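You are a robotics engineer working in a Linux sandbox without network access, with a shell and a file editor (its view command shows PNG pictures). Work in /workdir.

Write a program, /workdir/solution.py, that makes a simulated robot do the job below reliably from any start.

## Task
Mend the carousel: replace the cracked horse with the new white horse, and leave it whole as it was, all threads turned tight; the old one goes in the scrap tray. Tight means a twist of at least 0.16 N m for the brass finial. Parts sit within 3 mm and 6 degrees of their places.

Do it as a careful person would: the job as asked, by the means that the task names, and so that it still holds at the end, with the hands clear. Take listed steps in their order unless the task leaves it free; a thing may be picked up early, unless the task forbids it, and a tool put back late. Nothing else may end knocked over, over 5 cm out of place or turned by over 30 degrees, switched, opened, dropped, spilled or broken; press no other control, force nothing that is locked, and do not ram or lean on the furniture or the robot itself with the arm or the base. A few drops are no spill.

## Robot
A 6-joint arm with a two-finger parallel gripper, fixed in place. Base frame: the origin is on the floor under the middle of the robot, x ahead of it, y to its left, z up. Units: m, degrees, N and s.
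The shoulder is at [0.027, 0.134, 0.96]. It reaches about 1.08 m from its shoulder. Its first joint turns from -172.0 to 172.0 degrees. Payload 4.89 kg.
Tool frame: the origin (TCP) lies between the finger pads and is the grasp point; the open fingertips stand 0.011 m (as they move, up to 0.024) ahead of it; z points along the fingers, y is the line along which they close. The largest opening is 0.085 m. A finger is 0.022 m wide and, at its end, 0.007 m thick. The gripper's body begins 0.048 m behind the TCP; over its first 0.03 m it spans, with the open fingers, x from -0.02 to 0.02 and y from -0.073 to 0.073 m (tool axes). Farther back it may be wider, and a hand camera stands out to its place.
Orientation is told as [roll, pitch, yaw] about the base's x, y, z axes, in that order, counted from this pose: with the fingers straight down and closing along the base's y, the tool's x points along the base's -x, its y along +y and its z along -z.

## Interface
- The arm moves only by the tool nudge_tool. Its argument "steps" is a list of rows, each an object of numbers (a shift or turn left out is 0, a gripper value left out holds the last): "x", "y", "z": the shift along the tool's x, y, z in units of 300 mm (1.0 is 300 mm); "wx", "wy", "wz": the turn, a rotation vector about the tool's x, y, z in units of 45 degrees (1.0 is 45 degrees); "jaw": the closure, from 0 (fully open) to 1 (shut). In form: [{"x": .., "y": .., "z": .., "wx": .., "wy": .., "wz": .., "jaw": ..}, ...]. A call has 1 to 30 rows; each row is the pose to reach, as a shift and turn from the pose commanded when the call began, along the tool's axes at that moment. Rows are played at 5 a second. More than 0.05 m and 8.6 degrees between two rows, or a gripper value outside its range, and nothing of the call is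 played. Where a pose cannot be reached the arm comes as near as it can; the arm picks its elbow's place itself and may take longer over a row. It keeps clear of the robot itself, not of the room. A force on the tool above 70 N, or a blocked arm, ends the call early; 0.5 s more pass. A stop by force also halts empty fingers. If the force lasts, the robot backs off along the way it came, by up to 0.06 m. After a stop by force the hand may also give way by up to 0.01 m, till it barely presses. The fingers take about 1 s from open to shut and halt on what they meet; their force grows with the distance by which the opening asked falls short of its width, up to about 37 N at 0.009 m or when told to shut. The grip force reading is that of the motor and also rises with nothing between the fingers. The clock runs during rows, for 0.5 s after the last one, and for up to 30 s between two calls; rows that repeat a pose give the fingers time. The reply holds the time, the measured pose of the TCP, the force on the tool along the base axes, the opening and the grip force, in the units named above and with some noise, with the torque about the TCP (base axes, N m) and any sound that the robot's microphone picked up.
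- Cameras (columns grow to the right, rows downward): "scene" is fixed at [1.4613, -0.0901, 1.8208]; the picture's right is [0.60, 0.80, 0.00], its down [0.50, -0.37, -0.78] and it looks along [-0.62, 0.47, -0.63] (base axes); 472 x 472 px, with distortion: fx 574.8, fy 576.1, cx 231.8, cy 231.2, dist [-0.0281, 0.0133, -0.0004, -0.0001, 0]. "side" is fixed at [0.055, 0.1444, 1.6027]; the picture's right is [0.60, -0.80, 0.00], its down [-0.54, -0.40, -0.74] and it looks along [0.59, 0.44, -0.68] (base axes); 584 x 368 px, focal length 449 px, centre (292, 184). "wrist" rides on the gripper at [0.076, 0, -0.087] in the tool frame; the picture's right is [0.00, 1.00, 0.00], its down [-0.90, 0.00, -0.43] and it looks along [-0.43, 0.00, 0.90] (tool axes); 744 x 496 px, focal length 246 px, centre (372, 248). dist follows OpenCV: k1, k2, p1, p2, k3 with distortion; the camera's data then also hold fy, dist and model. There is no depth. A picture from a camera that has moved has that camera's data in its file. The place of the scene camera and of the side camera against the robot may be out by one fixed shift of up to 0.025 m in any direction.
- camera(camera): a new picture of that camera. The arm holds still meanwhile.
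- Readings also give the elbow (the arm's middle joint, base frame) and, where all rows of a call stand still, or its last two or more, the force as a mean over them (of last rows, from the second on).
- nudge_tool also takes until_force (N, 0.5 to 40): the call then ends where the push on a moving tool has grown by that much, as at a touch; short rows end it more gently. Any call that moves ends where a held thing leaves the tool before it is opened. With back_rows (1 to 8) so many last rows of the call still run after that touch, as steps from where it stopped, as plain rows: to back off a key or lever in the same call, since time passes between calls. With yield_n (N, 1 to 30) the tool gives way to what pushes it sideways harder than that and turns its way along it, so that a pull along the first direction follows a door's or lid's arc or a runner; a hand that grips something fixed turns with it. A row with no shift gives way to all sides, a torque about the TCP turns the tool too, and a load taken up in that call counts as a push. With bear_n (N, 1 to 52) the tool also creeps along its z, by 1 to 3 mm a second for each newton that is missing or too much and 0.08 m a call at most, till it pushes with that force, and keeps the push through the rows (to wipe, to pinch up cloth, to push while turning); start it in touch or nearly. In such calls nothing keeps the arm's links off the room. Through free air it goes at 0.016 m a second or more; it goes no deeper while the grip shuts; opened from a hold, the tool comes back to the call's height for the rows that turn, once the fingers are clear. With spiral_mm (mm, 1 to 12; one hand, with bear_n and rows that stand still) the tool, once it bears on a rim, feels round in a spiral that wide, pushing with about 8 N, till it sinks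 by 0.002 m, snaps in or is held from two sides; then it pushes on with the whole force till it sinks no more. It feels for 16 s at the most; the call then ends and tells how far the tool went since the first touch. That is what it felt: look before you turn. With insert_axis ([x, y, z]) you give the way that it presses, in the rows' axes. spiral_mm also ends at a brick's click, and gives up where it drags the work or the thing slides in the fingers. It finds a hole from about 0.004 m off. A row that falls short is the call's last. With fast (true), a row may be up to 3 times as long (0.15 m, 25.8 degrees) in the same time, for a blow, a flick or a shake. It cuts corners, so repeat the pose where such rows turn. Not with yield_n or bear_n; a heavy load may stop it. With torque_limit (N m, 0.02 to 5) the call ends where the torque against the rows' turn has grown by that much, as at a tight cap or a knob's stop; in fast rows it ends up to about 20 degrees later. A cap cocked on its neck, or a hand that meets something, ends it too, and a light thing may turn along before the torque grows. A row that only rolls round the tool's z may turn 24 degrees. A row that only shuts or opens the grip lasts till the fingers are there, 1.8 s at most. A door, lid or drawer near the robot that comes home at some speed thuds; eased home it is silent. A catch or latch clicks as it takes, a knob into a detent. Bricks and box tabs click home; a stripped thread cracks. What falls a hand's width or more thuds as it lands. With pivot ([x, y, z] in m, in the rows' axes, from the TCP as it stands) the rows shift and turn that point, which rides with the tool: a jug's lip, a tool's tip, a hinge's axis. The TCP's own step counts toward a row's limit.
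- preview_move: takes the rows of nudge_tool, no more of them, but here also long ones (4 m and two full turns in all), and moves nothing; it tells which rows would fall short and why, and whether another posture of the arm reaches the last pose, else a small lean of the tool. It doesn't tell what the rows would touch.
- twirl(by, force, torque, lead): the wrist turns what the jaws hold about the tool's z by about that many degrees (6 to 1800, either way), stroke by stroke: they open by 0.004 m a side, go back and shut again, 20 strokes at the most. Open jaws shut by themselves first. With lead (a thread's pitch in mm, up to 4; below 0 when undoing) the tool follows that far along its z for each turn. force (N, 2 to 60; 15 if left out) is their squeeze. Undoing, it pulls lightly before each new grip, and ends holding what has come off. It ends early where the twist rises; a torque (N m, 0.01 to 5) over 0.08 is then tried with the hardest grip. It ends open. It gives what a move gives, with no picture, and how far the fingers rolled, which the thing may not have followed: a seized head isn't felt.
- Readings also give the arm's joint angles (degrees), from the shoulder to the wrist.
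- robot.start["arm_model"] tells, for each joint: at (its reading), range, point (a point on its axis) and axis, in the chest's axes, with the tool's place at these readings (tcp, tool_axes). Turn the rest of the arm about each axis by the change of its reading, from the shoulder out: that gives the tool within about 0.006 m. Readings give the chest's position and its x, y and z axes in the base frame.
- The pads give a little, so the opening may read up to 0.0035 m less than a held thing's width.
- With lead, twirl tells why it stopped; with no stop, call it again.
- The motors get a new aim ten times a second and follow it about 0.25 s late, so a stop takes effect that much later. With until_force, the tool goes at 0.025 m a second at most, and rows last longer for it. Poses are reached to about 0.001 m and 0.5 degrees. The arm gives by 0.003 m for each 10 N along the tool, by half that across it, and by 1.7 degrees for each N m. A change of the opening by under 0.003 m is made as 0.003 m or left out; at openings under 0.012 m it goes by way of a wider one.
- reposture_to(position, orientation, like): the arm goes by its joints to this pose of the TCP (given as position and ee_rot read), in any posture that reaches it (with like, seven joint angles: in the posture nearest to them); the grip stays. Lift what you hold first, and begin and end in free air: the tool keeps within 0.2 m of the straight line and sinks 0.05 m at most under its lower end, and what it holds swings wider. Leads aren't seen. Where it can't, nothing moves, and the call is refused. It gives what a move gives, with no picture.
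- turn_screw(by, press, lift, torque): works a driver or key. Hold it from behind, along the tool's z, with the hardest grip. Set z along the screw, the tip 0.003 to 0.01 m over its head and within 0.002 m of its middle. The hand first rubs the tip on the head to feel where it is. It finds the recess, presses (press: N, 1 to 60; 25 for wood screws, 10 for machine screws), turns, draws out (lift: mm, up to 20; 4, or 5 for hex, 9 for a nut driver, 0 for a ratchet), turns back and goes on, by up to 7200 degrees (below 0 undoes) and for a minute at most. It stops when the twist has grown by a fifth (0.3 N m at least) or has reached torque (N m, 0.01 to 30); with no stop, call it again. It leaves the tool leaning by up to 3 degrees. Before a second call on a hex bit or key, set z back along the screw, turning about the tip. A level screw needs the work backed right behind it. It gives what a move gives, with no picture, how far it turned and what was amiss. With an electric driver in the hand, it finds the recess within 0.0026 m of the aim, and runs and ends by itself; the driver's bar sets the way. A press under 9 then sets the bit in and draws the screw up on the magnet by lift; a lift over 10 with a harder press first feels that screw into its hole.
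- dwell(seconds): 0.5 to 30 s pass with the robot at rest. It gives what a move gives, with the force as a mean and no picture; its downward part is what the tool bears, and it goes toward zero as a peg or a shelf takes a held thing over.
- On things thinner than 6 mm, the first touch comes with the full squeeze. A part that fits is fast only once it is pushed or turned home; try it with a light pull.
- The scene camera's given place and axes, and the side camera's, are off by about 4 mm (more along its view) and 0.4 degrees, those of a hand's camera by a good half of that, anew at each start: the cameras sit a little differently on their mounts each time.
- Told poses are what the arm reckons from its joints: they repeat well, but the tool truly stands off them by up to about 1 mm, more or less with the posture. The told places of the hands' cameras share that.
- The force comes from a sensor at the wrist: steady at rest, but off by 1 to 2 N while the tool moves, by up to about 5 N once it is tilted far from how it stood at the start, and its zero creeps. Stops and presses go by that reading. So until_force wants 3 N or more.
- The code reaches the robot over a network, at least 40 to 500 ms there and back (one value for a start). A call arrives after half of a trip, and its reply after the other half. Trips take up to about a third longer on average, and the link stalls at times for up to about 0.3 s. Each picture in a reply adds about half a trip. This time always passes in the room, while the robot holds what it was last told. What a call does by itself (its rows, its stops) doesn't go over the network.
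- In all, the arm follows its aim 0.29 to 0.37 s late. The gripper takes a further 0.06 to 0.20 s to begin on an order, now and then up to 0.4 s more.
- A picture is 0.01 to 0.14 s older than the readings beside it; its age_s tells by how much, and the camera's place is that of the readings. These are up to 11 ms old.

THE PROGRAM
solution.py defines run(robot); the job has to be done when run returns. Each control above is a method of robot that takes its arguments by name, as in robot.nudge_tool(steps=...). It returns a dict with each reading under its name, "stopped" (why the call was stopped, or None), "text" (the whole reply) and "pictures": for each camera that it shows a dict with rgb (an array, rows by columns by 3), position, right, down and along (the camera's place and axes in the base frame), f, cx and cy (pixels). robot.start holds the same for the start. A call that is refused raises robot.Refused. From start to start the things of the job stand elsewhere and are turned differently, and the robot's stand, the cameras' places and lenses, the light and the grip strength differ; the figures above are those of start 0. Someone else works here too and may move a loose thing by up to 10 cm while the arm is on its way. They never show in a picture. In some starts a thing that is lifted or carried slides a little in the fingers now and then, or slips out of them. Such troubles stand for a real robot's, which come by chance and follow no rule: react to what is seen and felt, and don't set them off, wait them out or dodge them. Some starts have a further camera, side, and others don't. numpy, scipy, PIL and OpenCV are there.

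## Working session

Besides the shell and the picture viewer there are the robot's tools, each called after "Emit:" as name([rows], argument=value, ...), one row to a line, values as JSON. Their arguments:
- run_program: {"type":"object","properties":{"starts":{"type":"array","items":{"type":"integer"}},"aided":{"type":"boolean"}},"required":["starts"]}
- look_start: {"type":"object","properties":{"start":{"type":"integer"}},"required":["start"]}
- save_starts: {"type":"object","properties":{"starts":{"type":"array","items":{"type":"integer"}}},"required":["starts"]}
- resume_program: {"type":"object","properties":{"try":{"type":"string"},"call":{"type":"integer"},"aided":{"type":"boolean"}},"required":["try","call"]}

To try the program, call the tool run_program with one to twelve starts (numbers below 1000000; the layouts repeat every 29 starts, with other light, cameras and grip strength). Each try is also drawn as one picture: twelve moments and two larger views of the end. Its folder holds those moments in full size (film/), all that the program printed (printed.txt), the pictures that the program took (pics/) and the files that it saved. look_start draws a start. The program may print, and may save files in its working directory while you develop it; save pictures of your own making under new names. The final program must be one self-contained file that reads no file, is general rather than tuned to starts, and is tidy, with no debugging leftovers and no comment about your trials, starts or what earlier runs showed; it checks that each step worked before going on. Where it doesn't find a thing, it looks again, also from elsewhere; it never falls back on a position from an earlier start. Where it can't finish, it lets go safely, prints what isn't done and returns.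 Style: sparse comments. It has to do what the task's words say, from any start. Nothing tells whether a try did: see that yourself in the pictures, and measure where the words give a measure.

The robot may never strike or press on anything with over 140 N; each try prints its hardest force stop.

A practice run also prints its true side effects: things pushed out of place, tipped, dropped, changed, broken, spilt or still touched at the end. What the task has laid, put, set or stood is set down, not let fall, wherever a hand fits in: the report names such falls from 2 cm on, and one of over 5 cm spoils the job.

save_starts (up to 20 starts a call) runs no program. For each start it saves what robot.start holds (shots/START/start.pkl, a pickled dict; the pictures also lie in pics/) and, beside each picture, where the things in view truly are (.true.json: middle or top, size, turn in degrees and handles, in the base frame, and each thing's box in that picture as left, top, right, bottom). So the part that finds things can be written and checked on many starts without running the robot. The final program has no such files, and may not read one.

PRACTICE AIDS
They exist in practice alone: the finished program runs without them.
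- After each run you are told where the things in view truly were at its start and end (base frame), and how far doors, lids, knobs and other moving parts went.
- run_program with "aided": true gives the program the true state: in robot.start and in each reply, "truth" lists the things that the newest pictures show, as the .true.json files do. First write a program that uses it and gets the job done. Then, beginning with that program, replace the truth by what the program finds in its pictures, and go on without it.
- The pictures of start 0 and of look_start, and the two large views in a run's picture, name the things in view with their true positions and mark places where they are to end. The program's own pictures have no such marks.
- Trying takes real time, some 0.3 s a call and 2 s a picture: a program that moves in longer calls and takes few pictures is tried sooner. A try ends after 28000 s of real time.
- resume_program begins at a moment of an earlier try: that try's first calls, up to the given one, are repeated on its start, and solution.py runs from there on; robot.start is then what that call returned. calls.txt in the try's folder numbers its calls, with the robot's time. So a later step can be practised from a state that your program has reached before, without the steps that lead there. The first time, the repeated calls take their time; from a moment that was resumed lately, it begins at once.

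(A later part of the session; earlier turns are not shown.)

```bash
cd /workdir; cat src/p2_parts.py
```

```text
# ---------------------------------------------------------------- the parts (own frames, z up)

TABLE = 0.800
CANOPY_SEAT, CANOPY_RADIUS, CANOPY_BORE, HUB_TOP, HUB_WIDTH = 0.134, 0.075, 0.010, 0.055, 0.0293
ROD_TOP, PITCH, THREAD, FINIAL_LEAD_IN = 0.198, 0.001, 0.0061, 0.0031
FINIAL_WIDTH, FINIAL_GRIP, FINIAL_HEIGHT = 0.025, 0.011, 0.030
RING, DECK, PEG, POLE_TOP, POLE_WIDTH = 0.050, 0.041, 0.011, 0.101, 0.004
BLOCK_HALF, BLOCK_TOP, BLOCK_SEAT = 0.0374, 0.016, 0.005
TRAY_HALF, TRAY_TOP, TRAY_FLOOR = 0.085, 0.035, 0.004


def roof_height(radius):
    return np.interp(radius, MM * np.array([22, 30, 40, 55, 70]), MM * np.array([33.8, 28.6, 23.9, 18.0, 13.7]))


def canopy_model(eye):
    r = np.linspace(0.022, 0.068, 8)[:, None]
    z = roof_height(r)
    slope = np.gradient(z[:, 0], r[:, 0])[:, None]
    rows = [arc(0.0147, 0.0388, BLUE, half_round(eye, False, 12)),
            arc(0.0147, 0.0534, BLUE, half_round(eye, True, 12))]
    for k in range(12):
        out, cream = heading(30.0 * k), heading(30.0 * k + (90 if k % 2 else -90))
        rows.append(edges(r * out + z * EZ - 0.45 * MM * cream, out + slope * EZ, cream, RED))
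        hem = 30.0 * k + np.array([6, 12, 18, 24])
        rows.append(arc(0.0727, 0.0128, (0, -0.3, 1), hem) if k % 2 else arc(0.0732, 0.0128, RED, hem))
    return np.vstack(rows)


CREAM = np.array([182.0, 171.0, 146.0])
CREAM_STRIPES = 0.05 * heading(45.0 + 60 * np.arange(6)) + roof_height(0.05) * EZ


def base_model(eye):
    rows = [arc(0.0753, 0.0389, PALE, np.arange(0, 360, 7.5)),
            arc(0.0188, 0.1442, BLUE, half_round(eye, True, 12, 90)),
            post(eye, (0, 0, 0), 0.0025, 0.146, 0.196, WARM, 8)]
    for foot in RING * heading(90.0 * np.arange(4)):
        rows.append(box(eye, foot, 0.0074, 0.0406, 0.0511, WARM, 4))
        rows.append(post(eye, foot, 0.0016, 0.110, 0.140, WARM, 4))
    rows = np.vstack(rows)
    sight = rows[:, :2] - eye[:2]
    share = -(sight @ eye[:2]) / (sight ** 2).sum(1)
    nearest = eye + share[:, None] * (rows[:, :3] - eye)
    behind_column = (share < 0.98) & (np.hypot(*nearest[:, :2].T) < 0.013) & (nearest[:, 2] < 0.146)
    return rows[~behind_column]


def block_model(eye):
    return box(eye, np.zeros(3), BLOCK_HALF, 0.0, BLOCK_TOP, WARM, 12)


def tray_model(eye):
    return box(eye, np.zeros(3), TRAY_HALF, 0.004, TRAY_TOP, WARM, 12)


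def outline(eye, limbs, channel):
    """The silhouette of tapered limbs, each given by two balls (x, y, z, radius)."""
    a, b = limbs[:, 0], limbs[:, 1]
    steps = np.linspace(0, 1, 9)[:, None, None]
    balls = (a + steps * (b - a)).reshape(-1, 4)
    middles = (a + steps[1::2] * (b - a)).reshape(-1, 4)
    flank = unit(np.cross(middles[:, :3] - eye, np.tile((b - a)[:, :3], (4, 1))))
    ends = np.unique(limbs.reshape(-1, 4), axis=0)
    u = unit(np.cross(ends[:, :3] - eye, EX + 0.01))
    v = unit(np.cross(ends[:, :3] - eye, u))
    out = np.vstack([flank, -flank] + [u * np.cos(t) + v * np.sin(t) for t in np.arange(8) * np.pi / 4])
    centres = np.vstack([middles, middles] + [ends] * 8)
    points = centres[:, :3] + centres[:, 3:] * out
    rays, sight = unit(points - eye), balls[:, :3] - eye
    passes = np.sqrt(np.maximum((sight ** 2).sum(1) - (rays @ sight.T) ** 2, 0))
    outer = (passes > balls[:, 3] - 0.12 * MM).all(1)
    return edges(points[outer], np.cross(rays[outer], out[outer]), out[outer], channel)


def limbs_of(chains):
    return MM * np.array([pair for chain in chains for pair in zip(chain, chain[1:])])


HORSE_LIMBS = limbs_of([
    [(-13, 0, 50.9, 8.2), (0.1, 0, 50.5, 7.8), (11, 0, 51.6, 8.4)],
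    [(13.5, 0, 54.8, 5.7), (19.4, 0, 67.9, 4.6)],
    [(20.3, 0, 69.9, 4.6), (28.8, 0, 63.2, 2.6)],
    [(-18.7, 0, 55, 2.2), (-26.1, 0, 52.2, 3), (-27.7, 0, 39.5, 1.3)],
    [(7.9, 0, 59.6, 2), (16.5, 0, 73, 2)],
] + [[(x, side * y, z, r) for x, y, z, r in chain] for side in (1, -1) for chain in (
    [(-14.3, 4.6, 45.8, 3.5), (-14.9, 4.5, 35.7, 2.4), (-20, 4.5, 29.9, 1.7)],
    [(12, 4.5, 46.7, 3.1), (24.3, 4.6, 43.3, 2.2), (22.8, 4.3, 35.1, 1.6)],
    [(18.3, 1.5, 73.3, 0.1), (18.5, 2.6, 77, 0.8)],
)])
HORSE_COAT = MM * np.array([(x, 0, z) for x, z in (
    (-17, 51), (-14, 53), (-14, 48), (-11, 51), (7, 49), (10, 50), (13, 49), (18, 63), (20, 67), (25, 66))])
HORSE_SADDLE = MM * np.array([(-3, 0, 54), (-1, 0, 53), (-4, 0, 56)])
HORSE_TAIL = MM * np.array([(-24, 0, 53), (-26, 0, 50)])


def horse_model(eye):
    return np.vstack([outline(eye, HORSE_LIMBS, ANY),
                      post(eye, (0, 0, 0), 0.0016, 0.016, 0.034, WARM, 4),
                      post(eye, (0, 0, 0), 0.0016, 0.066, 0.100, WARM, 6),
                      arc(0.0062, 0.0121, WARM, half_round(eye, False, 10, 120))])


def finial_model(eye):
    radius, tip = FINIAL_WIDTH / 2, FINIAL_HEIGHT * EZ
    side = unit(np.cross(EZ, eye))
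    spike = np.vstack([line(0.022 * EZ + 0.0062 * out, tip + 0.0005 * out, out + 0.6 * EZ, WARM, 4)
                       for out in (side, -side)] + [edges(tip, side, EZ, WARM)] * 3)
    sight = spike[:, :3] - eye
    behind = spike[:, :3] + sight * ((FINIAL_GRIP - spike[:, 2]) / sight[:, 2])[:, None]
    return np.vstack([arc(radius, 0.0, WARM, half_round(eye, False, 14)),
                      arc(radius, FINIAL_GRIP, WARM, half_round(eye, True, 14)),
                      post(eye, (0, 0, 0), radius, 0.0, FINIAL_GRIP, WARM, 3),
                      spike[np.hypot(*behind[:, :2].T) > radius]])


def socket_pose(base, index):
    """Where a horse stands when it is in that socket: it faces anticlockwise."""
    return base @ upright(RING * heading(90.0 * index) + DECK * EZ, 90.0 * index + 90)


# ---------------------------------------------------------------- rough search on level maps

def contrast(rgb, a, b):
    return (rgb[..., a] - rgb[..., b]) / (rgb[..., a] + rgb[..., b] + 12)


def ramp(value, low, high):
    return np.clip((value - low) / (high - low), 0, 1)


class Chart:
    """A square patch of the room, seen from above."""

    def __init__(self, centre, span, cell):
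        self.cell = cell
        steps = np.arange(-span, span + cell / 2, cell)
        self.xy = np.stack(np.meshgrid(centre[0] + steps, centre[1] + steps), -1)

    def look(self, view, z):
        points = np.dstack([self.xy, np.full(self.xy.shape[:2], z)])
        rgb, seen = view.colours(points)
        return rgb, seen & ((points - view.eye) @ view.axes[2] > 0.02)

    def distance(self, point):
        return np.linalg.norm(self.xy - np.asarray(point)[:2], axis=-1)

    def offsets(self, radius):
        n = int(radius / self.cell) + 1
        return np.meshgrid(*[np.arange(-n, n + 1) * self.cell] * 2)

    def mean(self, values, kernel):
        kernel = np.asarray(kernel, np.float32)
        return cv2.filter2D(values.astype(np.float32), -1, kernel / np.abs(kernel).sum(),
                            borderType=cv2.BORDER_CONSTANT)

    def peaks(self, score, apart, least, count=3):
        score, found = score.copy(), []
        while len(found) < count and score.max() > least:
            found.append(np.unravel_index(np.argmax(score), score.shape))
            score[self.distance(self.xy[found[-1]]) < apart] = -np.inf
        return found


def stripe_map(chart, view, z):
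    """Response to a six-fold red and cream roof; its phase gives the roof's turn."""
    dx, dy = chart.offsets(0.07)
    wave = np.exp(6j * np.arctan2(dy, dx))
    total = 0
    for radius in (0.032, 0.047, 0.062):
        rgb, seen = chart.look(view, z + roof_height(radius))
        red = ramp(contrast(rgb, 0, 1), 0.12, 0.36) * seen
        ring = np.abs(np.hypot(dx, dy) - radius) < 0.007
        total = total + chart.mean(red, ring * wave.real) + 1j * chart.mean(red, ring * wave.imag)
    return total / 3


def bare_table(rgb, seen):
    """How much each cell looks like the blue sideboard top, in the present light."""
    blue = contrast(rgb, 2, 0)
    sample = blue[seen & (blue > 0.12)]
    tint = np.median(sample) if len(sample) > 50 else 0.3
    return np.where(seen, ramp(blue, 0.35 * tint, 0.65 * tint), 0.4)


def wood(rgb):
    return ramp(contrast(rgb, 0, 2), 0.12, 0.22) * ramp(contrast(rgb, 0, 1), 0.34, 0.28)


def brass(rgb):
    return ramp(contrast(rgb, 1, 2), 0.2, 0.35)


def cream(rgb):
    return ramp(contrast(rgb, 0, 2), -0.06, 0.0) * ramp(contrast(rgb, 0, 1), 0.16, 0.1) * ramp(rgb[..., 1], 70, 100)


def grey(rgb):
    tone = contrast(rgb, 2, 0)
    return ramp(tone, 0.17, 0.1) * ramp(tone, -0.25, -0.17) * ramp(rgb[..., 1], 150, 115)


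def shape_guesses(chart, view, z, stuff, inner, outer, square=False):
    """Poses on the table of rings or squares made of that stuff, with bare table round them."""
    rgb, seen = chart.look(view, TABLE + z)
    inside, around = np.where(seen, stuff(rgb), 0.2), bare_table(rgb, seen)
    dx, dy = chart.offsets(1.42 * (outer + 0.016))
    yaws, scores = np.arange(-45, 45, 7.5) if square else np.zeros(1), []
    for c, s, _ in heading(yaws):
        size = np.maximum(abs(c * dx + s * dy), abs(c * dy - s * dx)) if square else np.hypot(dx, dy)
        scores.append(chart.mean(inside, (size >= inner) & (size < outer)) *
                      (0.2 + 0.8 * chart.mean(around, (size > outer) & (size < outer + 0.016))))
    scores = np.array(scores)
    return [upright(at_height(chart.xy[cell], TABLE), yaws[scores[:, cell[0], cell[1]].argmax()])
            for cell in chart.peaks(scores.max(0), outer, 0.25)]


def canopy_guesses(chart, view):
    found = []
    for z in (TABLE + CANOPY_SEAT, TABLE):
        stripes = stripe_map(chart, view, z)
        found += [(abs(stripes[cell]), at_height(chart.xy[cell], z), np.angle(stripes[cell], deg=True) / 6 - 15)
                  for cell in chart.peaks(np.abs(stripes), 0.05, 0.12, 2)]
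    return [upright(p, yaw) for _, p, yaw in sorted(found, key=lambda row: -row[0])]


def base_guesses(chart, view):
    yaws = np.arange(-45, 45, 2.0)
    sockets = RING * heading(yaws[:, None] + 90.0 * np.arange(4))[:, :, None] \
        + np.linspace(DECK, DECK + PEG, 3)[:, None] * EZ
    return [upright(ring.p, yaws[brass(view.colours(ring(sockets))[0]).mean((1, 2)).argmax()])
            for ring in shape_guesses(chart, view, 0.039, cream, 0.06, CANOPY_RADIUS)]


def finial_guesses(chart, view):
    return shape_guesses(chart, view, FINIAL_GRIP, brass, 0, FINIAL_WIDTH / 2)


def block_guesses(chart, view):
    return shape_guesses(chart, view, BLOCK_TOP, wood, 0.015, BLOCK_HALF, square=True)


def tray_guesses(chart, view):
    return shape_guesses(chart, view, TRAY_TOP, grey, 0.04, TRAY_HALF, square=True)


def horse_likeness(view, pose):
    """How well coat, saddle and tail show where a horse in that pose would have them."""
    coat, saddle, tail = (view.colours(pose(p))[0] for p in (HORSE_COAT, HORSE_SADDLE, HORSE_TAIL))
    pale = ramp(np.abs(contrast(coat, 0, 2)), 0.36, 0.26) * ramp(coat[..., 1], 60, 100)
    return pale.mean(-1) * (1 + ramp(contrast(saddle, 0, 1), 0.1, 0.3).mean(-1)
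                            + ramp(contrast(tail, 0, 2), 0.15, 0.35).mean(-1)) / 3


class Part:
    """A thing with its last known pose; it looks the same after each turn by period degrees."""

    def __init__(self, name, model, guesses=None, period=360.0, least=0.5, width=None):
        self.name, self.model, self.guesses, self.period = name, model, guesses, period
        self.least, self.width, self.pose = least, width, None

    def in_hand(self, view, guess):
        found = fit(self.model, [view], guess, (0.002, 0.002, 0.001, 2, 3))
        return found if found.support >= self.least - 0.1 else guess

    def match(self, view, guess, lean=0.0):
        found = fit(self.model, [view], guess, (0.005, 0.005, 0.0007, lean, 8))
        return found if found.support >= self.least else None

    def level(self):
        return TABLE + CANOPY_SEAT * (self.pose.p[2] > TABLE + CANOPY_SEAT / 2)

    def spot(self, view, centre=None):
        """Looks for the part at its last place, then all round. Tells whether it was found."""
        found = self.pose and self.match(view, upright(at_height(self.pose.p, self.level()), self.pose.yaw))
        if not found or found.support < 0.7:
            chart = Chart(self.pose.p, 0.24, 0.002) if centre is None else Chart(centre, 0.5, 0.003)
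            matches = [found] + [self.match(view, guess) for guess in self.guesses(chart, view)]
            found = max(filter(None, matches), key=lambda pose: pose.support, default=None)
        if found and self.pose:
            turn = found.yaw - self.pose.yaw
            found.R = found.R @ turned(EZ, wrap(turn, self.period) - turn)
        self.pose = found or self.pose
        return bool(found)
```

```bash
cd /workdir; cat src/p3_arm.py src/p4_room.py
```

```text
# ---------------------------------------------------------------- the arm

SHOULDER = np.array([0.06, 0.0, 0.96])
ARM_SPAN, ARM_SIDE, WRIST_STEP, HAND_LENGTH = 0.811, 0.134, 0.100, 0.242
ROLL_LIMIT, FULL_OPENING = 168.0, 0.085
DOWN = np.diag([-1.0, 1.0, -1.0])


class Trouble(Exception):
    """A step did not work out."""


def hand(p, yaw, tilt=0.0):
    """A tool pose: the camera looks towards yaw, and the fingers point that way by tilt."""
    return Pose(p, turned(EZ, yaw) @ turned(EY, -tilt) @ DOWN)


def raised(pose, by):
    return Pose(pose.p + by * EZ, pose.R)


def backed(tool, by):
    return Pose(tool.p - by * tool.R[:, 2], tool.R)


def outward(point):
    return bearing(point - SHOULDER)


def joints(tool):
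    """The reach to spare, and the angles of the first and the last joint."""
    wrist = tool.p - HAND_LENGTH * tool.R[:, 2] - SHOULDER
    first = bearing(wrist) - np.degrees(np.arcsin(ARM_SIDE / max(gap(wrist, (0, 0)), ARM_SIDE)))
    across = heading(first + 90)
    out = unit(np.cross(tool.R[:, 2], across))
    reach = ARM_SPAN - np.linalg.norm(wrist - ARM_SIDE * across - WRIST_STEP * out)
    return reach, first, bearing((-out @ tool.R[:, 0], out @ tool.R[:, 1]))


def spare(tool):
    reach, _, last = joints(tool)
    return min(reach, (ROLL_LIMIT - abs(last)) * MM)


def eased(tool):
    """The same pose, leaning outward as far as it takes to reach it."""
    axis = np.cross(heading(outward(tool.p)), EZ)
    for lean in range(0, 46, 3):
        pose = Pose(tool.p, turned(axis, lean) @ tool.R)
        if joints(pose)[0] > 0.004:
            break
    return pose


def to_state(tool):
    """Place, swing away from the vertical, and the yaw that the last joint can get to."""
    swing = unit(np.cross(tool.R[:, 2], EZ)) * np.degrees(np.arccos(np.clip(-tool.R[2, 2], -1, 1)))
    yaw = Pose(tool.p, turned(swing, -1) @ tool.R @ DOWN).yaw
    _, first, last = joints(tool)
    return np.r_[tool.p, swing[:2], first - last + wrap(yaw - first + last)]


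def from_state(state):
    return Pose(state[:3], turned(np.r_[state[3:5], 0], 1) @ turned(EZ, state[5]) @ DOWN)


class Arm:
    def __init__(self, robot):
        self.robot, self.mount, self.balance = robot, np.zeros(6), np.ones(3)
        self.note(robot.start)

    def note(self, reply):
        self.reply, self.width = reply, reply['width']
        self.tool = Pose(reply['position'],
                         Rotation.from_euler('xyz', reply['ee_rot'], degrees=True).as_matrix() @ DOWN)

    def play(self, moves, opening=None, **options):
        """Plays rows of shift (m) and turn (degrees) in the tool's axes. Tells if it was stopped."""
        jaw = {} if opening is None else {'jaw': 1 - opening / FULL_OPENING}
        scale = np.repeat([0.3, 45.0], 3)
        rows = [dict(zip(('x', 'y', 'z', 'wx', 'wy', 'wz'), (move / scale).tolist()), **jaw) for move in moves]
        self.note(self.robot.nudge_tool(steps=rows, **options))
        return bool(self.reply['stopped'])

    def step_to(self, pose):
        local = self.tool.inv() @ pose
        return np.r_[local.p, Rotation.from_matrix(local.R).as_rotvec(degrees=True)]

    def follow(self, poses, pace, opening=None, **options):
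        states, way = [to_state(pose) for pose in (self.tool, *poses)], []
        for a, b in zip(states, states[1:]):
            count = int(max(np.linalg.norm((b - a)[:3]) / pace, np.linalg.norm((b - a)[3:]) / 7.5)) + 1
            way += [a + (b - a) * (k + 1) / count for k in range(count)]
        start = states[0]
        while way:
            part = list(takewhile(lambda state: np.linalg.norm((state - start)[3:]) < 160, way[:29]))
            way, start = way[len(part):], part[-1]
            if self.play([self.step_to(from_state(state)) for state in part + [start]], opening, **options):
                return True
        return False

    def go(self, *poses, pace=0.04, opening=None):
        if min(map(spare, poses)) < -0.004:
            raise Trouble('a pose is out of reach')
        if self.follow(poses, pace, opening):
            raise Trouble(f"the move was stopped: {self.reply['stopped']}")
        if np.linalg.norm(self.tool.p - poses[-1].p) > 0.0015:
            self.feel()
        if np.linalg.norm(self.tool.p - poses[-1].p) > 0.008:
            raise Trouble('the arm fell short')

    def settle(self, pose):
        for _ in range(3):
            miss = self.step_to(pose)
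            if np.linalg.norm(miss[:3]) < 0.00035 and np.linalg.norm(miss[3:]) < 0.35:
                return
            self.go(pose, pace=0.015)

    def touch(self, pose, force=3.0, pace=0.002):
        """Moves slowly towards the pose. Tells whether something was met on the way."""
        return self.follow([pose], pace, until_force=force)

    def roll(self, degrees, advance=0.0, step=24.0, **options):
        """Turns about the tool's z; clockwise from above is positive. Tells if it was stopped."""
        count = int(abs(degrees) / step) + 1
        shares = np.minimum(np.arange(1, count + 2) / count, 1)
        return self.play(shares[:, None] * (0, 0, advance, 0, 0, degrees), **options)

    def jaws(self, opening):
        self.play([np.zeros(6)], opening)

    def feel(self):
        """The mean force and the twist about the vertical, with the arm at rest."""
        self.note(self.robot.dwell(seconds=0.5))
        return np.array(self.reply.get('mean force', self.reply['force'])), self.reply['torque'][2]

    def look(self):
        for _ in range(3):
            self.picture = self.robot.camera(camera='wrist')['pictures']['wrist']
            if np.linalg.norm(self.tool(CAMERA_AT) - self.picture['position']) < 0.001:
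                break
            self.feel()
        return View(self.picture, self.width, self.mount, self.balance)


# ---------------------------------------------------------------- the sideboard

HAND_BALLS = MM * np.array([
    (0, 0, 8, 18), (0, 25, -20, 22), (0, -25, -20, 22), (0, 35, -55, 25), (0, -35, -55, 25),
    (0, 0, -95, 42), (76, 0, -97, 36), (0, 0, -160, 45), (0, 0, -240, 60)])
TALL = 0.27


class Room:
    """What the pictures, taken from above the sideboard, show of its bare top."""

    def __init__(self, views, centre):
        self.chart = chart = Chart(centre, 0.55, 0.005)
        bare = np.any([bare_table(*chart.look(view, TABLE)) > 0.5 for view in views], 0).astype(np.uint8)
        bare = cv2.medianBlur(bare, 3)
        _, labels, stats, _ = cv2.connectedComponentsWithStats(cv2.dilate(bare, np.ones((7, 7))))
        if len(stats) < 2:
            raise Trouble('the sideboard is not seen')
        self.bare = bare * (labels == 1 + stats[1:, cv2.CC_STAT_AREA].argmax())
        points = chart.xy[self.bare > 0]
        _, size, angle = cv2.minAreaRect(points.astype(np.float32))
        away = outward(at_height(centre, 0))
        self.facing = away + wrap(angle + 90 * (size[0] > size[1]) - away, 180)
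        depth = chart.xy @ heading(self.facing)[:2]
        self.on_top = depth > depth[self.bare > 0].min() + 0.015
        self.wall = depth > depth[self.bare > 0].max()
        self.unknown = self.on_top & (self.bare == 0)

    def explain(self, point, radius):
        """What hides the top round this point is a known thing."""
        self.unknown &= self.chart.distance(point) > radius

    def free(self, things):
        """For each cell, the radius of bare top round it."""
        room = cv2.distanceTransform(self.bare, cv2.DIST_L2, 5) * self.chart.cell
        return np.minimum.reduce([room] + [self.chart.distance(p) - radius for p, radius, _ in things])

    def obstacles(self, things):
        heights = np.where(self.wall, 2.0, np.where(self.unknown, TALL, 0.0))
        for point, radius, height in things:
            heights = np.maximum(heights, height * (self.chart.distance(point) < radius))
        tops = np.dstack([self.chart.xy, TABLE + heights])[::2, ::2]
        return tops[(tops[..., 2] > TABLE) & ~cv2.erode(np.uint8(self.wall), np.ones((13, 13)))[::2, ::2].astype(bool)]


def clearance(tool, obstacles):
    apart = tool(HAND_BALLS[:, :3])[:, None] - obstacles[np.linalg.norm(obstacles[:, :2] - tool.p[:2], axis=1) < 0.25]
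    apart[..., 2] = np.maximum(apart[..., 2], 0)
    return (np.linalg.norm(apart, axis=2) - HAND_BALLS[:, 3:]).min(initial=1.0)
```

```bash
cd /workdir; cat src/p5_job.py
```

```text
# ---------------------------------------------------------------- the job

CRUISE, CARRY = 1.06, TABLE + 0.064
FINIAL_TCP, HUB_PINCH, POLE_PINCH = 0.0263, 0.0425, 0.093
STROKE, TIGHT = 236.0, 0.24
NUDGES = 0.0013 * np.vstack([np.zeros((2, 3)), heading(np.array([0, 180, 90, 270])),
                             1.5 * heading(np.array([45, 225, 135, 315]))])


def finial_grip(point, yaw):
    return hand(point + FINIAL_TCP * EZ, yaw)


def hub_grip(point, yaw):
    return backed(hand(point + HUB_PINCH * EZ, yaw, 15), fingertips(HUB_WIDTH))


def pole_grip(horse, swing, tilt):
    return backed(hand(horse(POLE_PINCH * EZ), horse.yaw + 90 + swing, tilt), 0.015)


class Job:
    def __init__(self, robot):
        self.arm = Arm(robot)
        self.canopy = Part('canopy', canopy_model, canopy_guesses, 60, width=HUB_WIDTH)
        self.base = Part('carousel', base_model, base_guesses, 90)
        self.finial = Part('finial', finial_model, finial_guesses, 0.01, 0.45, FINIAL_WIDTH)
        self.block = Part('block', block_model, block_guesses, 90)
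        self.tray = Part('tray', tray_model, tray_guesses, 90, 0.45)
        self.old = Part('cracked horse', horse_model, least=0.4, width=POLE_WIDTH)
        self.new = Part('new horse', horse_model, least=0.4, width=POLE_WIDTH)
        self.centre = self.room = self.socket = self.held = self.grasp = None

    # ---- getting about and looking

    def travel(self, target, opening=None, height=CRUISE):
        arm, way = self.arm, []
        if gap(arm.tool.p, target.p) > 0.02:
            for end in (arm.tool, target):
                if end.p[2] < height - 0.003:
                    way += [eased(Pose(at_height(end.p, height), end.R))] * 2
        arm.go(*way, target, pace=0.03 if self.held else 0.04, opening=opening)

    def overviews(self):
        away = outward(self.centre)
        for back, side, z in ((0.12, 0, 1.17), (0.12, 0.18, 1.17), (0.14, -0.18, 1.17), (0.22, 0, 1.26)):
            point = self.centre - back * heading(away) + side * heading(away + 90)
            yield eased(hand(at_height(point, z), outward(point) + 20))

    def search(self, part):
        for stance in self.overviews():
            self.travel(stance, None if self.held else FULL_OPENING)
            view = self.arm.look()
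            if part.spot(view, self.centre):
                return view
        raise Trouble(f'the {part.name} is not found')

    def sight(self, part, stance, opening=None, height=CRUISE):
        """Goes to the stance that belongs to the part's place, until the part is seen to be there."""
        for _ in range(5):
            before = part.pose
            self.travel(stance(), opening, height)
            view = self.look()
            if not part.spot(view):
                self.search(part)
            elif gap(part.pose.p, before.p) < 0.008 and abs(wrap(part.pose.yaw - before.yaw)) < 10:
                return view
        raise Trouble(f'the {part.name} does not stay put')

    def look(self):
        view = self.arm.look()
        if self.held:
            self.check_grip()
            guess = self.arm.tool @ self.grasp
            self.held.pose = self.held.in_hand(view, guess)
            self.grasp = self.arm.tool.inv() @ self.held.pose
        return view

    def things(self):
        """The known obstacles: middle, radius and height."""
        tray = [(self.tray.pose((x, y, 0)), 0.062, TRAY_TOP) for x in (-0.043, 0.043) for y in (-0.043, 0.043)]
        return tray + [(self.centre, CANOPY_RADIUS, 0.22), (self.block.pose.p, 0.053, 0.11)]

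    def parking(self, radius, grip, others=()):
        """The best free spot for a part, and the hand's yaw there."""
        things = self.things() + list(others)
        free, obstacles = self.room.free(things)[::3, ::3] - radius, self.room.obstacles(self.things())
        best = (-1, 0, None, None)
        for xy, margin in zip(self.room.chart.xy[::3, ::3][free > 0.004], free[free > 0.004]):
            point = at_height(xy, TABLE)
            for swing in (0, 30, -30):
                tool = grip(point, outward(point) + swing)
                cost = 0.04 * gap(point, self.centre) + 0.00003 * abs(swing)
                ease = min(0.025, margin, spare(raised(tool, 0.04)))
                if ease - cost > best[0]:
                    ease = min(ease, clearance(tool, obstacles))
                    best = max(best, (ease - cost, ease, point, outward(point) + swing), key=lambda row: row[0])
        if best[1] <= 0:
            raise Trouble('there is no room to put a part down')
        return best[2:]

    # ---- holding

    def check_grip(self):
        if abs(self.arm.width - self.held.width) > 0.0028:
            part, self.held = self.held, None
            raise Trouble(f'the {part.name} is not in the fingers')

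    def grip(self, part, tool):
        arm = self.arm
        arm.settle(backed(tool, 0.02))
        if arm.touch(tool, 4.0, 0.005):
            arm.go(backed(tool, 0.03))
            raise Trouble(f'the fingers met something on their way to the {part.name}')
        arm.settle(tool)
        arm.jaws(0.0)
        self.held, self.grasp = part, arm.tool.inv() @ part.pose
        self.check_grip()

    def release(self):
        arm, part = self.arm, self.held
        part.pose, self.held = arm.tool @ self.grasp, None
        arm.jaws(part.width + 0.016)
        arm.go(eased(backed(arm.tool, 0.03)), pace=0.015)

    def tool_for(self, place):
        return place @ self.grasp.inv()

    def set_down(self, place):
        arm, tool = self.arm, self.tool_for(place)
        arm.go(raised(tool, 0.012), pace=0.02)
        if not arm.touch(raised(tool, -0.012)):
            raise Trouble(f'the {self.held.name} found nothing to rest on')
        self.check_grip()
        self.release()

    def seat(self, place, depth):
        """Lowers the held part by depth into place(), feeling round where it lands on the rim."""
        arm = self.arm
        for nudge in NUDGES:
            tool = self.tool_for(Pose(place().p + nudge, place().R))
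            above = raised(tool, depth + 0.003)
            arm.settle(above)
            rest = arm.feel()[0]
            for _ in range(5):
                arm.touch(raised(tool, -0.004), pace=0.002 if depth < 0.02 else 0.003)
                self.check_grip()
                left = arm.tool.p[2] - tool.p[2]
                if left < 0.0015:
                    return
                if left > depth - 0.003:
                    break
                push = at_height(arm.feel()[0] - rest, 0)
                tool = Pose(tool.p + 0.0005 * unit(push), tool.R)
                arm.go(raised(tool, left + 0.001), pace=0.005)
            arm.go(raised(tool, depth + 0.005), pace=0.01)
            self.base.spot(self.look())
        raise Trouble(f'the {self.held.name} does not go in')

    def round_carousel(self, target):
        """Carries a horse to the target, on an arc that keeps it off the carousel."""
        ends = []
        for tool in (self.arm.tool, target):
            offset = (tool @ self.grasp).p - self.base.pose.p
            ends.append(np.r_[gap(offset, (0, 0)), bearing(offset), offset[2], to_state(tool)])
        ends[1][1] = ends[0][1] + wrap(ends[1][1] - ends[0][1])
        way = []
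        for radius, angle, z, *state in np.linspace(*ends, 7)[1:]:
            R = from_state(np.array(state)).R
            way.append(Pose(self.base.pose.p + radius * heading(angle) + z * EZ - R @ self.grasp.p, R))
        self.arm.go(*way, pace=0.03)

    # ---- the steps

    def survey(self):
        """Finds everything, and calibrates the hand camera on the canopy."""
        arm, canopy = self.arm, self.canopy
        chart = Chart((0, 0), 1.0, 0.006)
        maps = [np.abs(stripe_map(chart, View(picture), TABLE + CANOPY_SEAT)).astype(np.float32)
                for picture in arm.robot.start['pictures'].values()]
        total = sum(cv2.dilate(m, np.ones((9, 9))) + 0.3 * m for m in maps)
        for cell in chart.peaks(total, 0.2, 0.0):
            self.centre = at_height(chart.xy[cell], TABLE)
            try:
                first = self.search(canopy)
                break
            except Trouble:
                continue
        else:
            raise Trouble('the carousel is not found')
        gains = CREAM / np.median(first.colours(canopy.pose(CREAM_STRIPES))[0], 0)
        first.rgb *= gains
        arm.balance *= gains
        facing = Room([first], canopy.pose.p).facing
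        high = min(facing + STROKE / 2, joints(finial_grip(canopy.pose.p, facing))[1] + ROLL_LIMIT - 8)
        self.sweep = high - STROKE, high

        def aslant():
            return hand(canopy.pose.p + 0.1 * EZ - 0.08 * heading(facing), facing, 25)

        views = [self.sight(canopy, aslant, 0.045)]
        start = canopy.pose
        for yaw in np.linspace(high, high - STROKE, 3):
            views.append(self.sight(canopy, lambda: finial_grip(canopy.pose((0, 0, HUB_TOP + 0.03)), yaw)))
        if gap(start.p, canopy.pose.p) > 0.008:
            raise Trouble('the carousel has been moved')
        canopy.pose = fit(canopy_model, [first] + views, upright(at_height(canopy.pose.p, TABLE + CANOPY_SEAT), canopy.pose.yaw), (0.005, 0.005, 0.001, 0, 3),
                          (6, 4, 3, 2, 2, 2), np.r_[[0.003] * 3, np.radians([0.4] * 3)])
        self.centre, self.canopy_yaw = at_height(canopy.pose.p, TABLE), canopy.pose.yaw
        self.base.pose = None
        self.room = Room(views[1:], self.centre)
        for part in (self.tray, self.block):
            if not any(part.spot(view, self.centre) for view in [first] + views):
                self.search(part)
        for point, radius in ((self.centre, 0.13), (self.tray.pose.p, 0.15), (self.block.pose.p, 0.1)):
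            self.room.explain(point, radius)
        self.canopy_spot = self.parking(CANOPY_RADIUS + 0.004, hub_grip)
        self.finial_spot = self.parking(0.03, finial_grip, [(self.canopy_spot[0], CANOPY_RADIUS, 0)])

    def regrip_finial(self, yaw, opening):
        """Opens, goes round to that yaw on the carousel's axis, and closes to the opening."""
        arm = self.arm
        arm.jaws(FINIAL_WIDTH + 0.009)
        arm.roll(to_state(arm.tool)[5] - yaw)
        arm.settle(hand(at_height(self.centre, arm.tool.p[2]), yaw))
        arm.jaws(opening)
        self.check_grip()

    def finial_is_fast(self):
        arm = self.arm
        rest, start = arm.feel()[0], arm.tool
        arm.play([np.array([0, 0, -0.002, 0, 0, 0])] * 2)
        pull = rest[2] - arm.feel()[0][2]
        arm.play([np.array([0, 0, 0.002, 0, 0, 0])] * 2)
        return pull > 1.3

    def unscrew(self):
        arm, canopy, first = self.arm, self.canopy, self.sweep[0]
        self.sight(canopy, lambda: finial_grip(canopy.pose((0, 0, HUB_TOP + 0.03)), first), 0.045)
        self.centre, self.canopy_yaw = at_height(canopy.pose.p, TABLE), canopy.pose.yaw
        self.finial.pose = upright(canopy.pose(HUB_TOP * EZ))
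        self.grip(self.finial, finial_grip(self.finial.pose.p, first))
        for stroke in range(1, 16):
            arm.roll(-STROKE, -PITCH * STROKE / 360)
            if stroke * STROKE / 360 * PITCH > THREAD and not self.finial_is_fast():
                break
            self.regrip_finial(first, 0.0)
        else:
            raise Trouble('the finial does not come off')
        arm.go(raised(arm.tool, 0.012), pace=0.004)
        self.look()
        point, yaw = self.finial_spot
        self.travel(finial_grip(point + 0.03 * EZ, yaw), height=arm.tool.p[2])
        self.look()
        self.set_down(upright(point, self.finial.pose.yaw))

    def lift_canopy(self):
        arm, canopy = self.arm, self.canopy
        yaw = outward(self.centre)
        self.sight(canopy, lambda: backed(hub_grip(canopy.pose.p, yaw), 0.035), 0.045)
        self.centre, self.canopy_yaw = at_height(canopy.pose.p, TABLE), canopy.pose.yaw
        self.grip(canopy, hub_grip(canopy.pose.p, yaw))
        arm.go(raised(arm.tool, ROD_TOP - CANOPY_SEAT + 0.008), pace=0.01)
        self.look()
        point, yaw = self.canopy_spot
        self.travel(hub_grip(point + 0.03 * EZ, yaw), height=arm.tool.p[2])
        self.look()
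        self.set_down(upright(point, canopy.pose.yaw))

    def find_cracked(self):
        base, facing = self.base, self.room.facing
        self.travel(hand(at_height(self.centre - 0.07 * heading(facing), 1.04), facing, 20), 0.02)
        view = self.look()
        if not base.spot(view, self.centre):
            view = self.search(base)
        tans = [np.median(contrast(view.colours(socket_pose(base.pose, k)(HORSE_COAT))[0], 0, 2)) for k in range(4)]
        self.socket = int(np.argmax(tans))
        print('tans', np.round(tans, 2), base.pose.yaw)

    def scrap_old(self):
        arm, old = self.arm, self.old
        place = lambda: socket_pose(self.base.pose, self.socket)
        view = self.sight(self.base, lambda: backed(pole_grip(place(), 0, 35), 0.035), 0.02)
        self.centre = at_height(self.base.pose.p, TABLE)
        old.pose = old.match(view, place(), 1.5)
        if not old.pose:
            raise Trouble('the cracked horse is not in its socket')
        self.grip(old, pole_grip(old.pose, 0, 35))
        arm.go(raised(arm.tool, CARRY - old.pose.p[2]), pace=0.006)
        self.look()
        arm.go(Pose(arm.tool.p + 0.055 * unit(at_height(old.pose.p - self.centre, 0)), arm.tool.R), pace=0.03)
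        self.lay_in_tray()

    def lay_in_tray(self):
        arm, tray = self.arm, self.tray
        tray.spot(self.look())

        def over():
            return self.tool_for(upright(at_height(tray.pose.p, CARRY), self.room.facing - 90))

        for _ in range(4):
            before = tray.pose
            self.round_carousel(over())
            if not tray.spot(self.look()):
                raise Trouble('the tray is not found')
            if gap(before.p, tray.pose.p) < 0.01:
                break
        obstacles = self.room.obstacles([self.things()[-2], self.things()[-1], (self.canopy.pose.p, 0.05, 0.055)])

        def lying(yaw):
            R = hand(EZ, yaw, -43).R
            peg = tray.pose((0, 0, TRAY_FLOOR + 0.004)) - 0.055 * heading(yaw)
            return Pose(peg - R @ self.grasp.p, R)

        def ease(yaw):
            return min(0.02, spare(lying(yaw)), clearance(lying(yaw), obstacles))

        swings = sorted(range(-180, 180, 15), key=abs)
        end = lying(max((self.room.facing + 180 + swing for swing in swings), key=ease))
        way = []
        for share, state in zip(np.linspace(0, 1, 5)[1:], np.linspace(to_state(arm.tool), to_state(end), 5)[1:]):
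            tool = from_state(state)
            way.append(raised(tool, CARRY - share * 0.025 - tool(self.grasp.p)[2]))
        arm.go(*way)
        self.look()
        self.set_down(end @ self.grasp)

    def fit_new(self):
        arm, new, block = self.arm, self.new, self.block
        view = self.sight(block, lambda: eased(hand(at_height(block.pose.p - 0.06 * heading(outward(block.pose.p)), 1.02),
                                                    outward(block.pose.p) + 20, 15)), 0.02)
        stands = [block.pose @ upright(BLOCK_SEAT * EZ, 90 * k) for k in range(4)]
        print('like', [round(float(horse_likeness(view, pose)), 2) for pose in stands])
        stand = block.pose.inv() @ max(stands, key=lambda pose: horse_likeness(view, pose))
        place = lambda: socket_pose(self.base.pose, self.socket)

        def ease(choice):
            grips = [pole_grip(pose, *choice) for pose in (block.pose @ stand, place())]
            return min(0.012, *(spare(raised(tool, by)) for tool in grips for by in (0, 0.06)))

        choice = max(((swing, tilt) for swing in (0, -15, 15, -30, 30, -45, 45) for tilt in (25, 35)), key=ease)
        print('choice', choice, ease(choice))
        view = self.sight(block, lambda: backed(pole_grip(block.pose @ stand, *choice), 0.035), height=0.99)
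        new.pose = new.match(view, block.pose @ stand, 1.5)
        if not new.pose:
            raise Trouble('the new horse is not on its block')
        self.grip(new, pole_grip(new.pose, *choice))
        arm.go(raised(arm.tool, 0.015), pace=0.006)
        arm.go(raised(arm.tool, CARRY - new.pose.p[2] - 0.015), pace=0.03)
        self.base.spot(self.look())
        self.round_carousel(self.tool_for(place() @ upright((0, -0.055, CARRY - TABLE - DECK))))
        self.base.spot(self.look())
        arm.go(self.tool_for(raised(place(), PEG + 0.006)), pace=0.02)
        self.base.spot(self.look())
        self.seat(place, PEG)
        self.release()
        view = self.look()
        self.base.spot(view)
        self.centre = at_height(self.base.pose.p, TABLE)
        found = new.match(view, place(), 2)
        if not found or np.linalg.norm(found.p - place().p) > 0.0025:
            raise Trouble('the new horse does not sit in its socket')

    def close_canopy(self):
        arm, canopy = self.arm, self.canopy
        yaw = self.canopy_spot[1]
        self.sight(canopy, lambda: backed(hub_grip(canopy.pose.p, yaw), 0.035), 0.045)
        self.grip(canopy, hub_grip(canopy.pose.p, yaw))
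        turn = canopy.pose.yaw - yaw + outward(self.centre)
        turn += wrap(self.canopy_yaw - turn, 60)
        place = lambda: upright(self.base.pose(CANOPY_SEAT * EZ), turn)
        arm.go(raised(arm.tool, 0.02), pace=0.01)
        self.look()
        above = self.tool_for(raised(place(), ROD_TOP - CANOPY_SEAT + 0.008))
        self.travel(above, height=above.p[2])
        self.base.spot(self.look())
        self.seat(place, ROD_TOP - CANOPY_SEAT - CANOPY_BORE)
        self.release()
        if not canopy.spot(self.look()) or np.linalg.norm(canopy.pose.p - place().p) > 0.003:
            raise Trouble('the canopy does not sit on its column')

    def screw_on(self):
        arm, finial, canopy = self.arm, self.finial, self.canopy
        yaw, first = self.finial_spot[1], self.sweep[1]
        self.sight(finial, lambda: finial_grip(finial.pose.p + 0.03 * EZ, yaw), 0.045)
        self.grip(finial, finial_grip(finial.pose.p, yaw))
        arm.go(raised(arm.tool, 0.02), pace=0.01)
        self.look()
        above = finial_grip(at_height(canopy.pose.p, TABLE + ROD_TOP + 0.008), self.room.facing)
        self.travel(above, height=above.p[2])
        canopy.spot(self.look())
        self.centre = at_height(canopy.pose.p, TABLE)
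        arm.roll(to_state(arm.tool)[5] - first)
        turn = (arm.tool @ self.grasp).yaw
        self.seat(lambda: upright(at_height(self.centre, TABLE + ROD_TOP - FINIAL_LEAD_IN), turn), FINIAL_LEAD_IN)
        seated = arm.tool @ self.grasp
        arm.go(*(self.tool_for(raised(seated @ upright((0, 0, 0), -angle), -PITCH * angle / 360))
                 for angle in np.linspace(0, STROKE, 9)[1:]))
        if not self.finial_is_fast():
            raise Trouble('the thread has not caught')
        for stroke in range(2, 16):
            self.regrip_finial(first, FINIAL_WIDTH - 0.0035)
            near_end = stroke * STROKE / 360 * PITCH > THREAD - 0.7 * PITCH
            if arm.roll(STROKE, PITCH * STROKE / 360, 9.0 if near_end else 24.0, torque_limit=0.08):
                break
        self.regrip_finial(self.room.facing + 60, FINIAL_WIDTH + 0.009 - 0.009)
        zero = np.mean([arm.feel()[1] for _ in range(3)])
        arm.jaws(0.0)
        for _ in range(40):
            arm.roll(3.0)
            twist = np.mean([arm.feel()[1] for _ in range(2)]) - zero
            print('twist', round(twist, 3))
            if twist > TIGHT:
                break
        else:
            raise Trouble('the finial does not get tight')
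        self.release()


def run(robot):
    job = Job(robot)
    for step in (job.survey, job.unscrew, job.lift_canopy, job.find_cracked, job.scrap_old, job.fit_new,
                 job.close_canopy, job.screw_on):
        step()
    job.travel(next(job.overviews()))
```

```bash
cd /workdir; cat dev/hook.py dev/lib.py dev/cam.py dev/only_survey.py
```

```text
# ======== dev hook
import pickle as _pickle, sys as _sys, time as _time
def _ps(p): return '%s yaw %.1f lean %.1f sup %.2f' % (np.round(p.p * 1000, 1), p.yaw, p.lean, getattr(p, 'support', -1))
_n = [0]; _truth = [None]; _calls = [0]
def _who():
    f = _sys._getframe(2); out = []
    while f:
        if f.f_code.co_name not in ('run', '<module>', '<lambda>', '<listcomp>', '<genexpr>') and not f.f_code.co_name.startswith('_') and f.f_globals is globals(): out.append(f.f_code.co_name)
        f = f.f_back
    return '.'.join(out[::-1])
_note = Arm.note
def _note2(self, reply):
    _note(self, reply) if True else None
    r = reply
    if 'pictures' not in r or not r['pictures']:
        extra = [l for l in r['text'].split('\n') if not any(l.startswith(k) for k in ('time', 'position', 'ee_rot', 'force', 'mean force', 'torque', 'width', 'grasp_force', 'joint', 'elbow', 'chest', 'stopped'))]
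        print('  #%d %.1f %s %s %s F%s T%.2f w%.4f g%.0f q6 %.0f %s %s' % (_calls[0], r['time'], _who(), r['position'], r['ee_rot'], r.get('mean force', r['force']), r['torque'][2], r['width'], r['grasp_force'], r['joint angles'][-1], r['stopped'] or '', extra or ''))
    _calls[0] += 1
Arm.note = _note2
_look = Arm.look
def _look2(self):
    if not hasattr(self, '_cam'):
        self._cam = self.robot.camera
        def cam(**k):
            r = self._cam(**k); _calls[0] += 1; _truth[0] = r.get('truth'); return r
        self.robot.camera = cam
    v = _look(self); r = self.reply; v.name = 'v%02d' % _n[0]; _n[0] += 1
    pic = dict(self.picture)
    _pickle.dump(dict(pic=pic, truth=_truth[0], p=self.tool.p, R=self.tool.R, width=self.width, mount=self.mount.copy(), balance=self.balance.copy(), who=_who()), open(v.name + '.pkl', 'wb'))
    print('LOOK', v.name, '#%d' % (_calls[0] - 1), r['time'], _who(), r['position'], r['ee_rot'])
    return v
Arm.look = _look2
_KEY = {'canopy': 'striped canopy', 'carousel': 'carousel base', 'finial': 'brass finial', 'block': 'wooden block', 'tray': 'scrap tray', 'cracked horse': 'cracked horse', 'new horse': 'white horse'}
def _true(name, p):
    c = [t for t in _truth[0] or [] if t['name'] == _KEY[name]]
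    if not c or p is None: return ''
    t = min(c, key=lambda t: gap(t.get('centre', t.get('top')), p.p))
    return ' TRUE %s yaw %s tilt %s z %s' % (t.get('centre', t.get('top')), t.get('yaw'), t.get('tilt'), t.get('foot_top_z'))
_spot = Part.spot
def _spot2(self, view, *a, **k):
    ok = _spot(self, view, *a, **k)
    print('SPOT', self.name, getattr(view, 'name', ''), _ps(self.pose) if ok else 'NOT FOUND', _true(self.name, self.pose)); return ok
Part.spot = _spot2
_inh = Part.in_hand
def _inh2(self, view, guess):
    p = _inh(self, view, guess)
    print('HAND', self.name, _ps(p) if p else None, 'moved', np.round((p.p - guess.p) * 1000, 1) if p else None, _true(self.name, p or guess)); return p
Part.in_hand = _inh2
_match = Part.match
def _match2(self, view, guess, *a, **k):
    p = _match(self, view, guess, *a, **k)
    if 'horse' in self.name and p: print('MATCH', self.name, _ps(p), 'guess', _ps(guess), _true(self.name, guess))
    return p
Part.match = _match2
_survey = Job.survey
def _survey2(self):
    _survey(self)
    print('MOUNT', np.round(self.arm.mount[:3] * 1000, 2), np.round(np.degrees(self.arm.mount[3:]), 2), _ps(self.canopy.pose), 'facing', round(self.room.facing, 1), 'spots', getattr(self, 'canopy_spot', None), getattr(self, 'finial_spot', None))
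Job.survey = _survey2
_run = run
def run(robot):
    try:
        _run(robot)
    finally:
        print(' ' * 1500)
import pickle, glob, json, sys, os
_src = ''.join(open(f).read() for f in sorted(glob.glob('/workdir/src/p*.py')))
exec(compile(_src, 'solution', 'exec'))
from dev.mont import mont
def ld(run, n): return pickle.load(open(f'/workdir/runs/{run}/{n}.pkl', 'rb'))
def view(run, n, mount=None):
    d = ld(run, n); v = View(d['pic'], d['width'], mount, d.get('balance', 1.0)); v.raw = d['pic']['rgb']; v.name = n; v.d = d; return v
def draw(v, model, pose, s=3, size=None, reach=2, flip=True):
    rows = model(pose.inv()(v.eye)); P, tgt, nrm, ok, vis = find_edges(v, rows, pose, reach)
    uv = v.project(P); miss = np.abs(((tgt - uv) * nrm).sum(1))
    c = (uv.min(0) + uv.max(0)) / 2; h = size / 2 if size else (uv.max(0) - uv.min(0)).max() / 2 + 10
    if not size: s = 240 / h
    M = np.array([[s, 0, -(c[0] - h) * s], [0, s, -(c[1] - h) * s]])
    im = cv2.warpAffine(np.ascontiguousarray(v.raw[..., ::-1]), M, (int(2 * h * s),) * 2, flags=cv2.INTER_CUBIC)
    for p, o, m, vi in zip(uv, ok, miss, vis):
        q = M @ np.r_[p, 1]; cv2.circle(im, (int(q[0] * 8), int(q[1] * 8)), 12, (0, 255, 0) if o and m < 0.9 else (0, 0, 255) if vi else (255, 255, 0), -1, cv2.LINE_AA, 3)
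    if flip: im = np.ascontiguousarray(im[::-1, ::-1])
    cv2.putText(im, v.name, (4, 18), 0, 0.6, (0, 255, 255), 2); return im
def ps(p): return '%s yaw %.2f lean %.2f sup %.2f' % (np.round(p.p * 1000, 2), p.yaw, p.lean, getattr(p, 'support', -1))
def views(run, mount=None):
    out = []
    for f in sorted(glob.glob(f'/workdir/runs/{run}/v*.pkl')):
        n = os.path.basename(f)[:-4]; d = ld(run, n); v = view(run, n, d['mount'] if mount is None else mount); out.append(v)
    return out
def tru(v, name):
    return [t for t in v.d['truth'] or [] if t['name'] == name]
import numpy as np, cv2, pickle, json, glob
def proj(c, P):
    d = np.asarray(P, float) - np.asarray(c['position'])
    z = d @ np.asarray(c['along']); x = d @ np.asarray(c['right']) / z; y = d @ np.asarray(c['down']) / z
    if c.get('dist') is not None:
        k1, k2, p1, p2, k3 = c['dist']; r = x*x + y*y; g = 1 + r*(k1 + r*(k2 + r*k3))
        x, y = x*g + 2*p1*x*y + p2*(r + 2*x*x), y*g + p1*(r + 2*y*y) + 2*p2*x*y
    return np.stack([c['cx'] + c['f']*x, c['cy'] + c.get('fy', c['f'])*y], -1)
def topdown(c, z, x0, x1, y0, y1, res):
    X, Y = np.meshgrid(np.arange(x0, x1, res), np.arange(y1, y0, -res))
    uv = proj(c, np.stack([X, Y, np.full_like(X, z)], -1)).astype(np.float32)
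    return cv2.remap(c['rgb'], uv[..., 0], uv[..., 1], cv2.INTER_LINEAR)
def things(i):
    th = {}
    for f in glob.glob(f'/workdir/shots/{i}/pics/*.true.json'):
        for t in json.load(open(f))['things']: th[(t['name'], tuple(t.get('centre', t.get('top'))))] = t
    return list(th.values())
def run(robot):
    job = Job(robot); job.survey()
```

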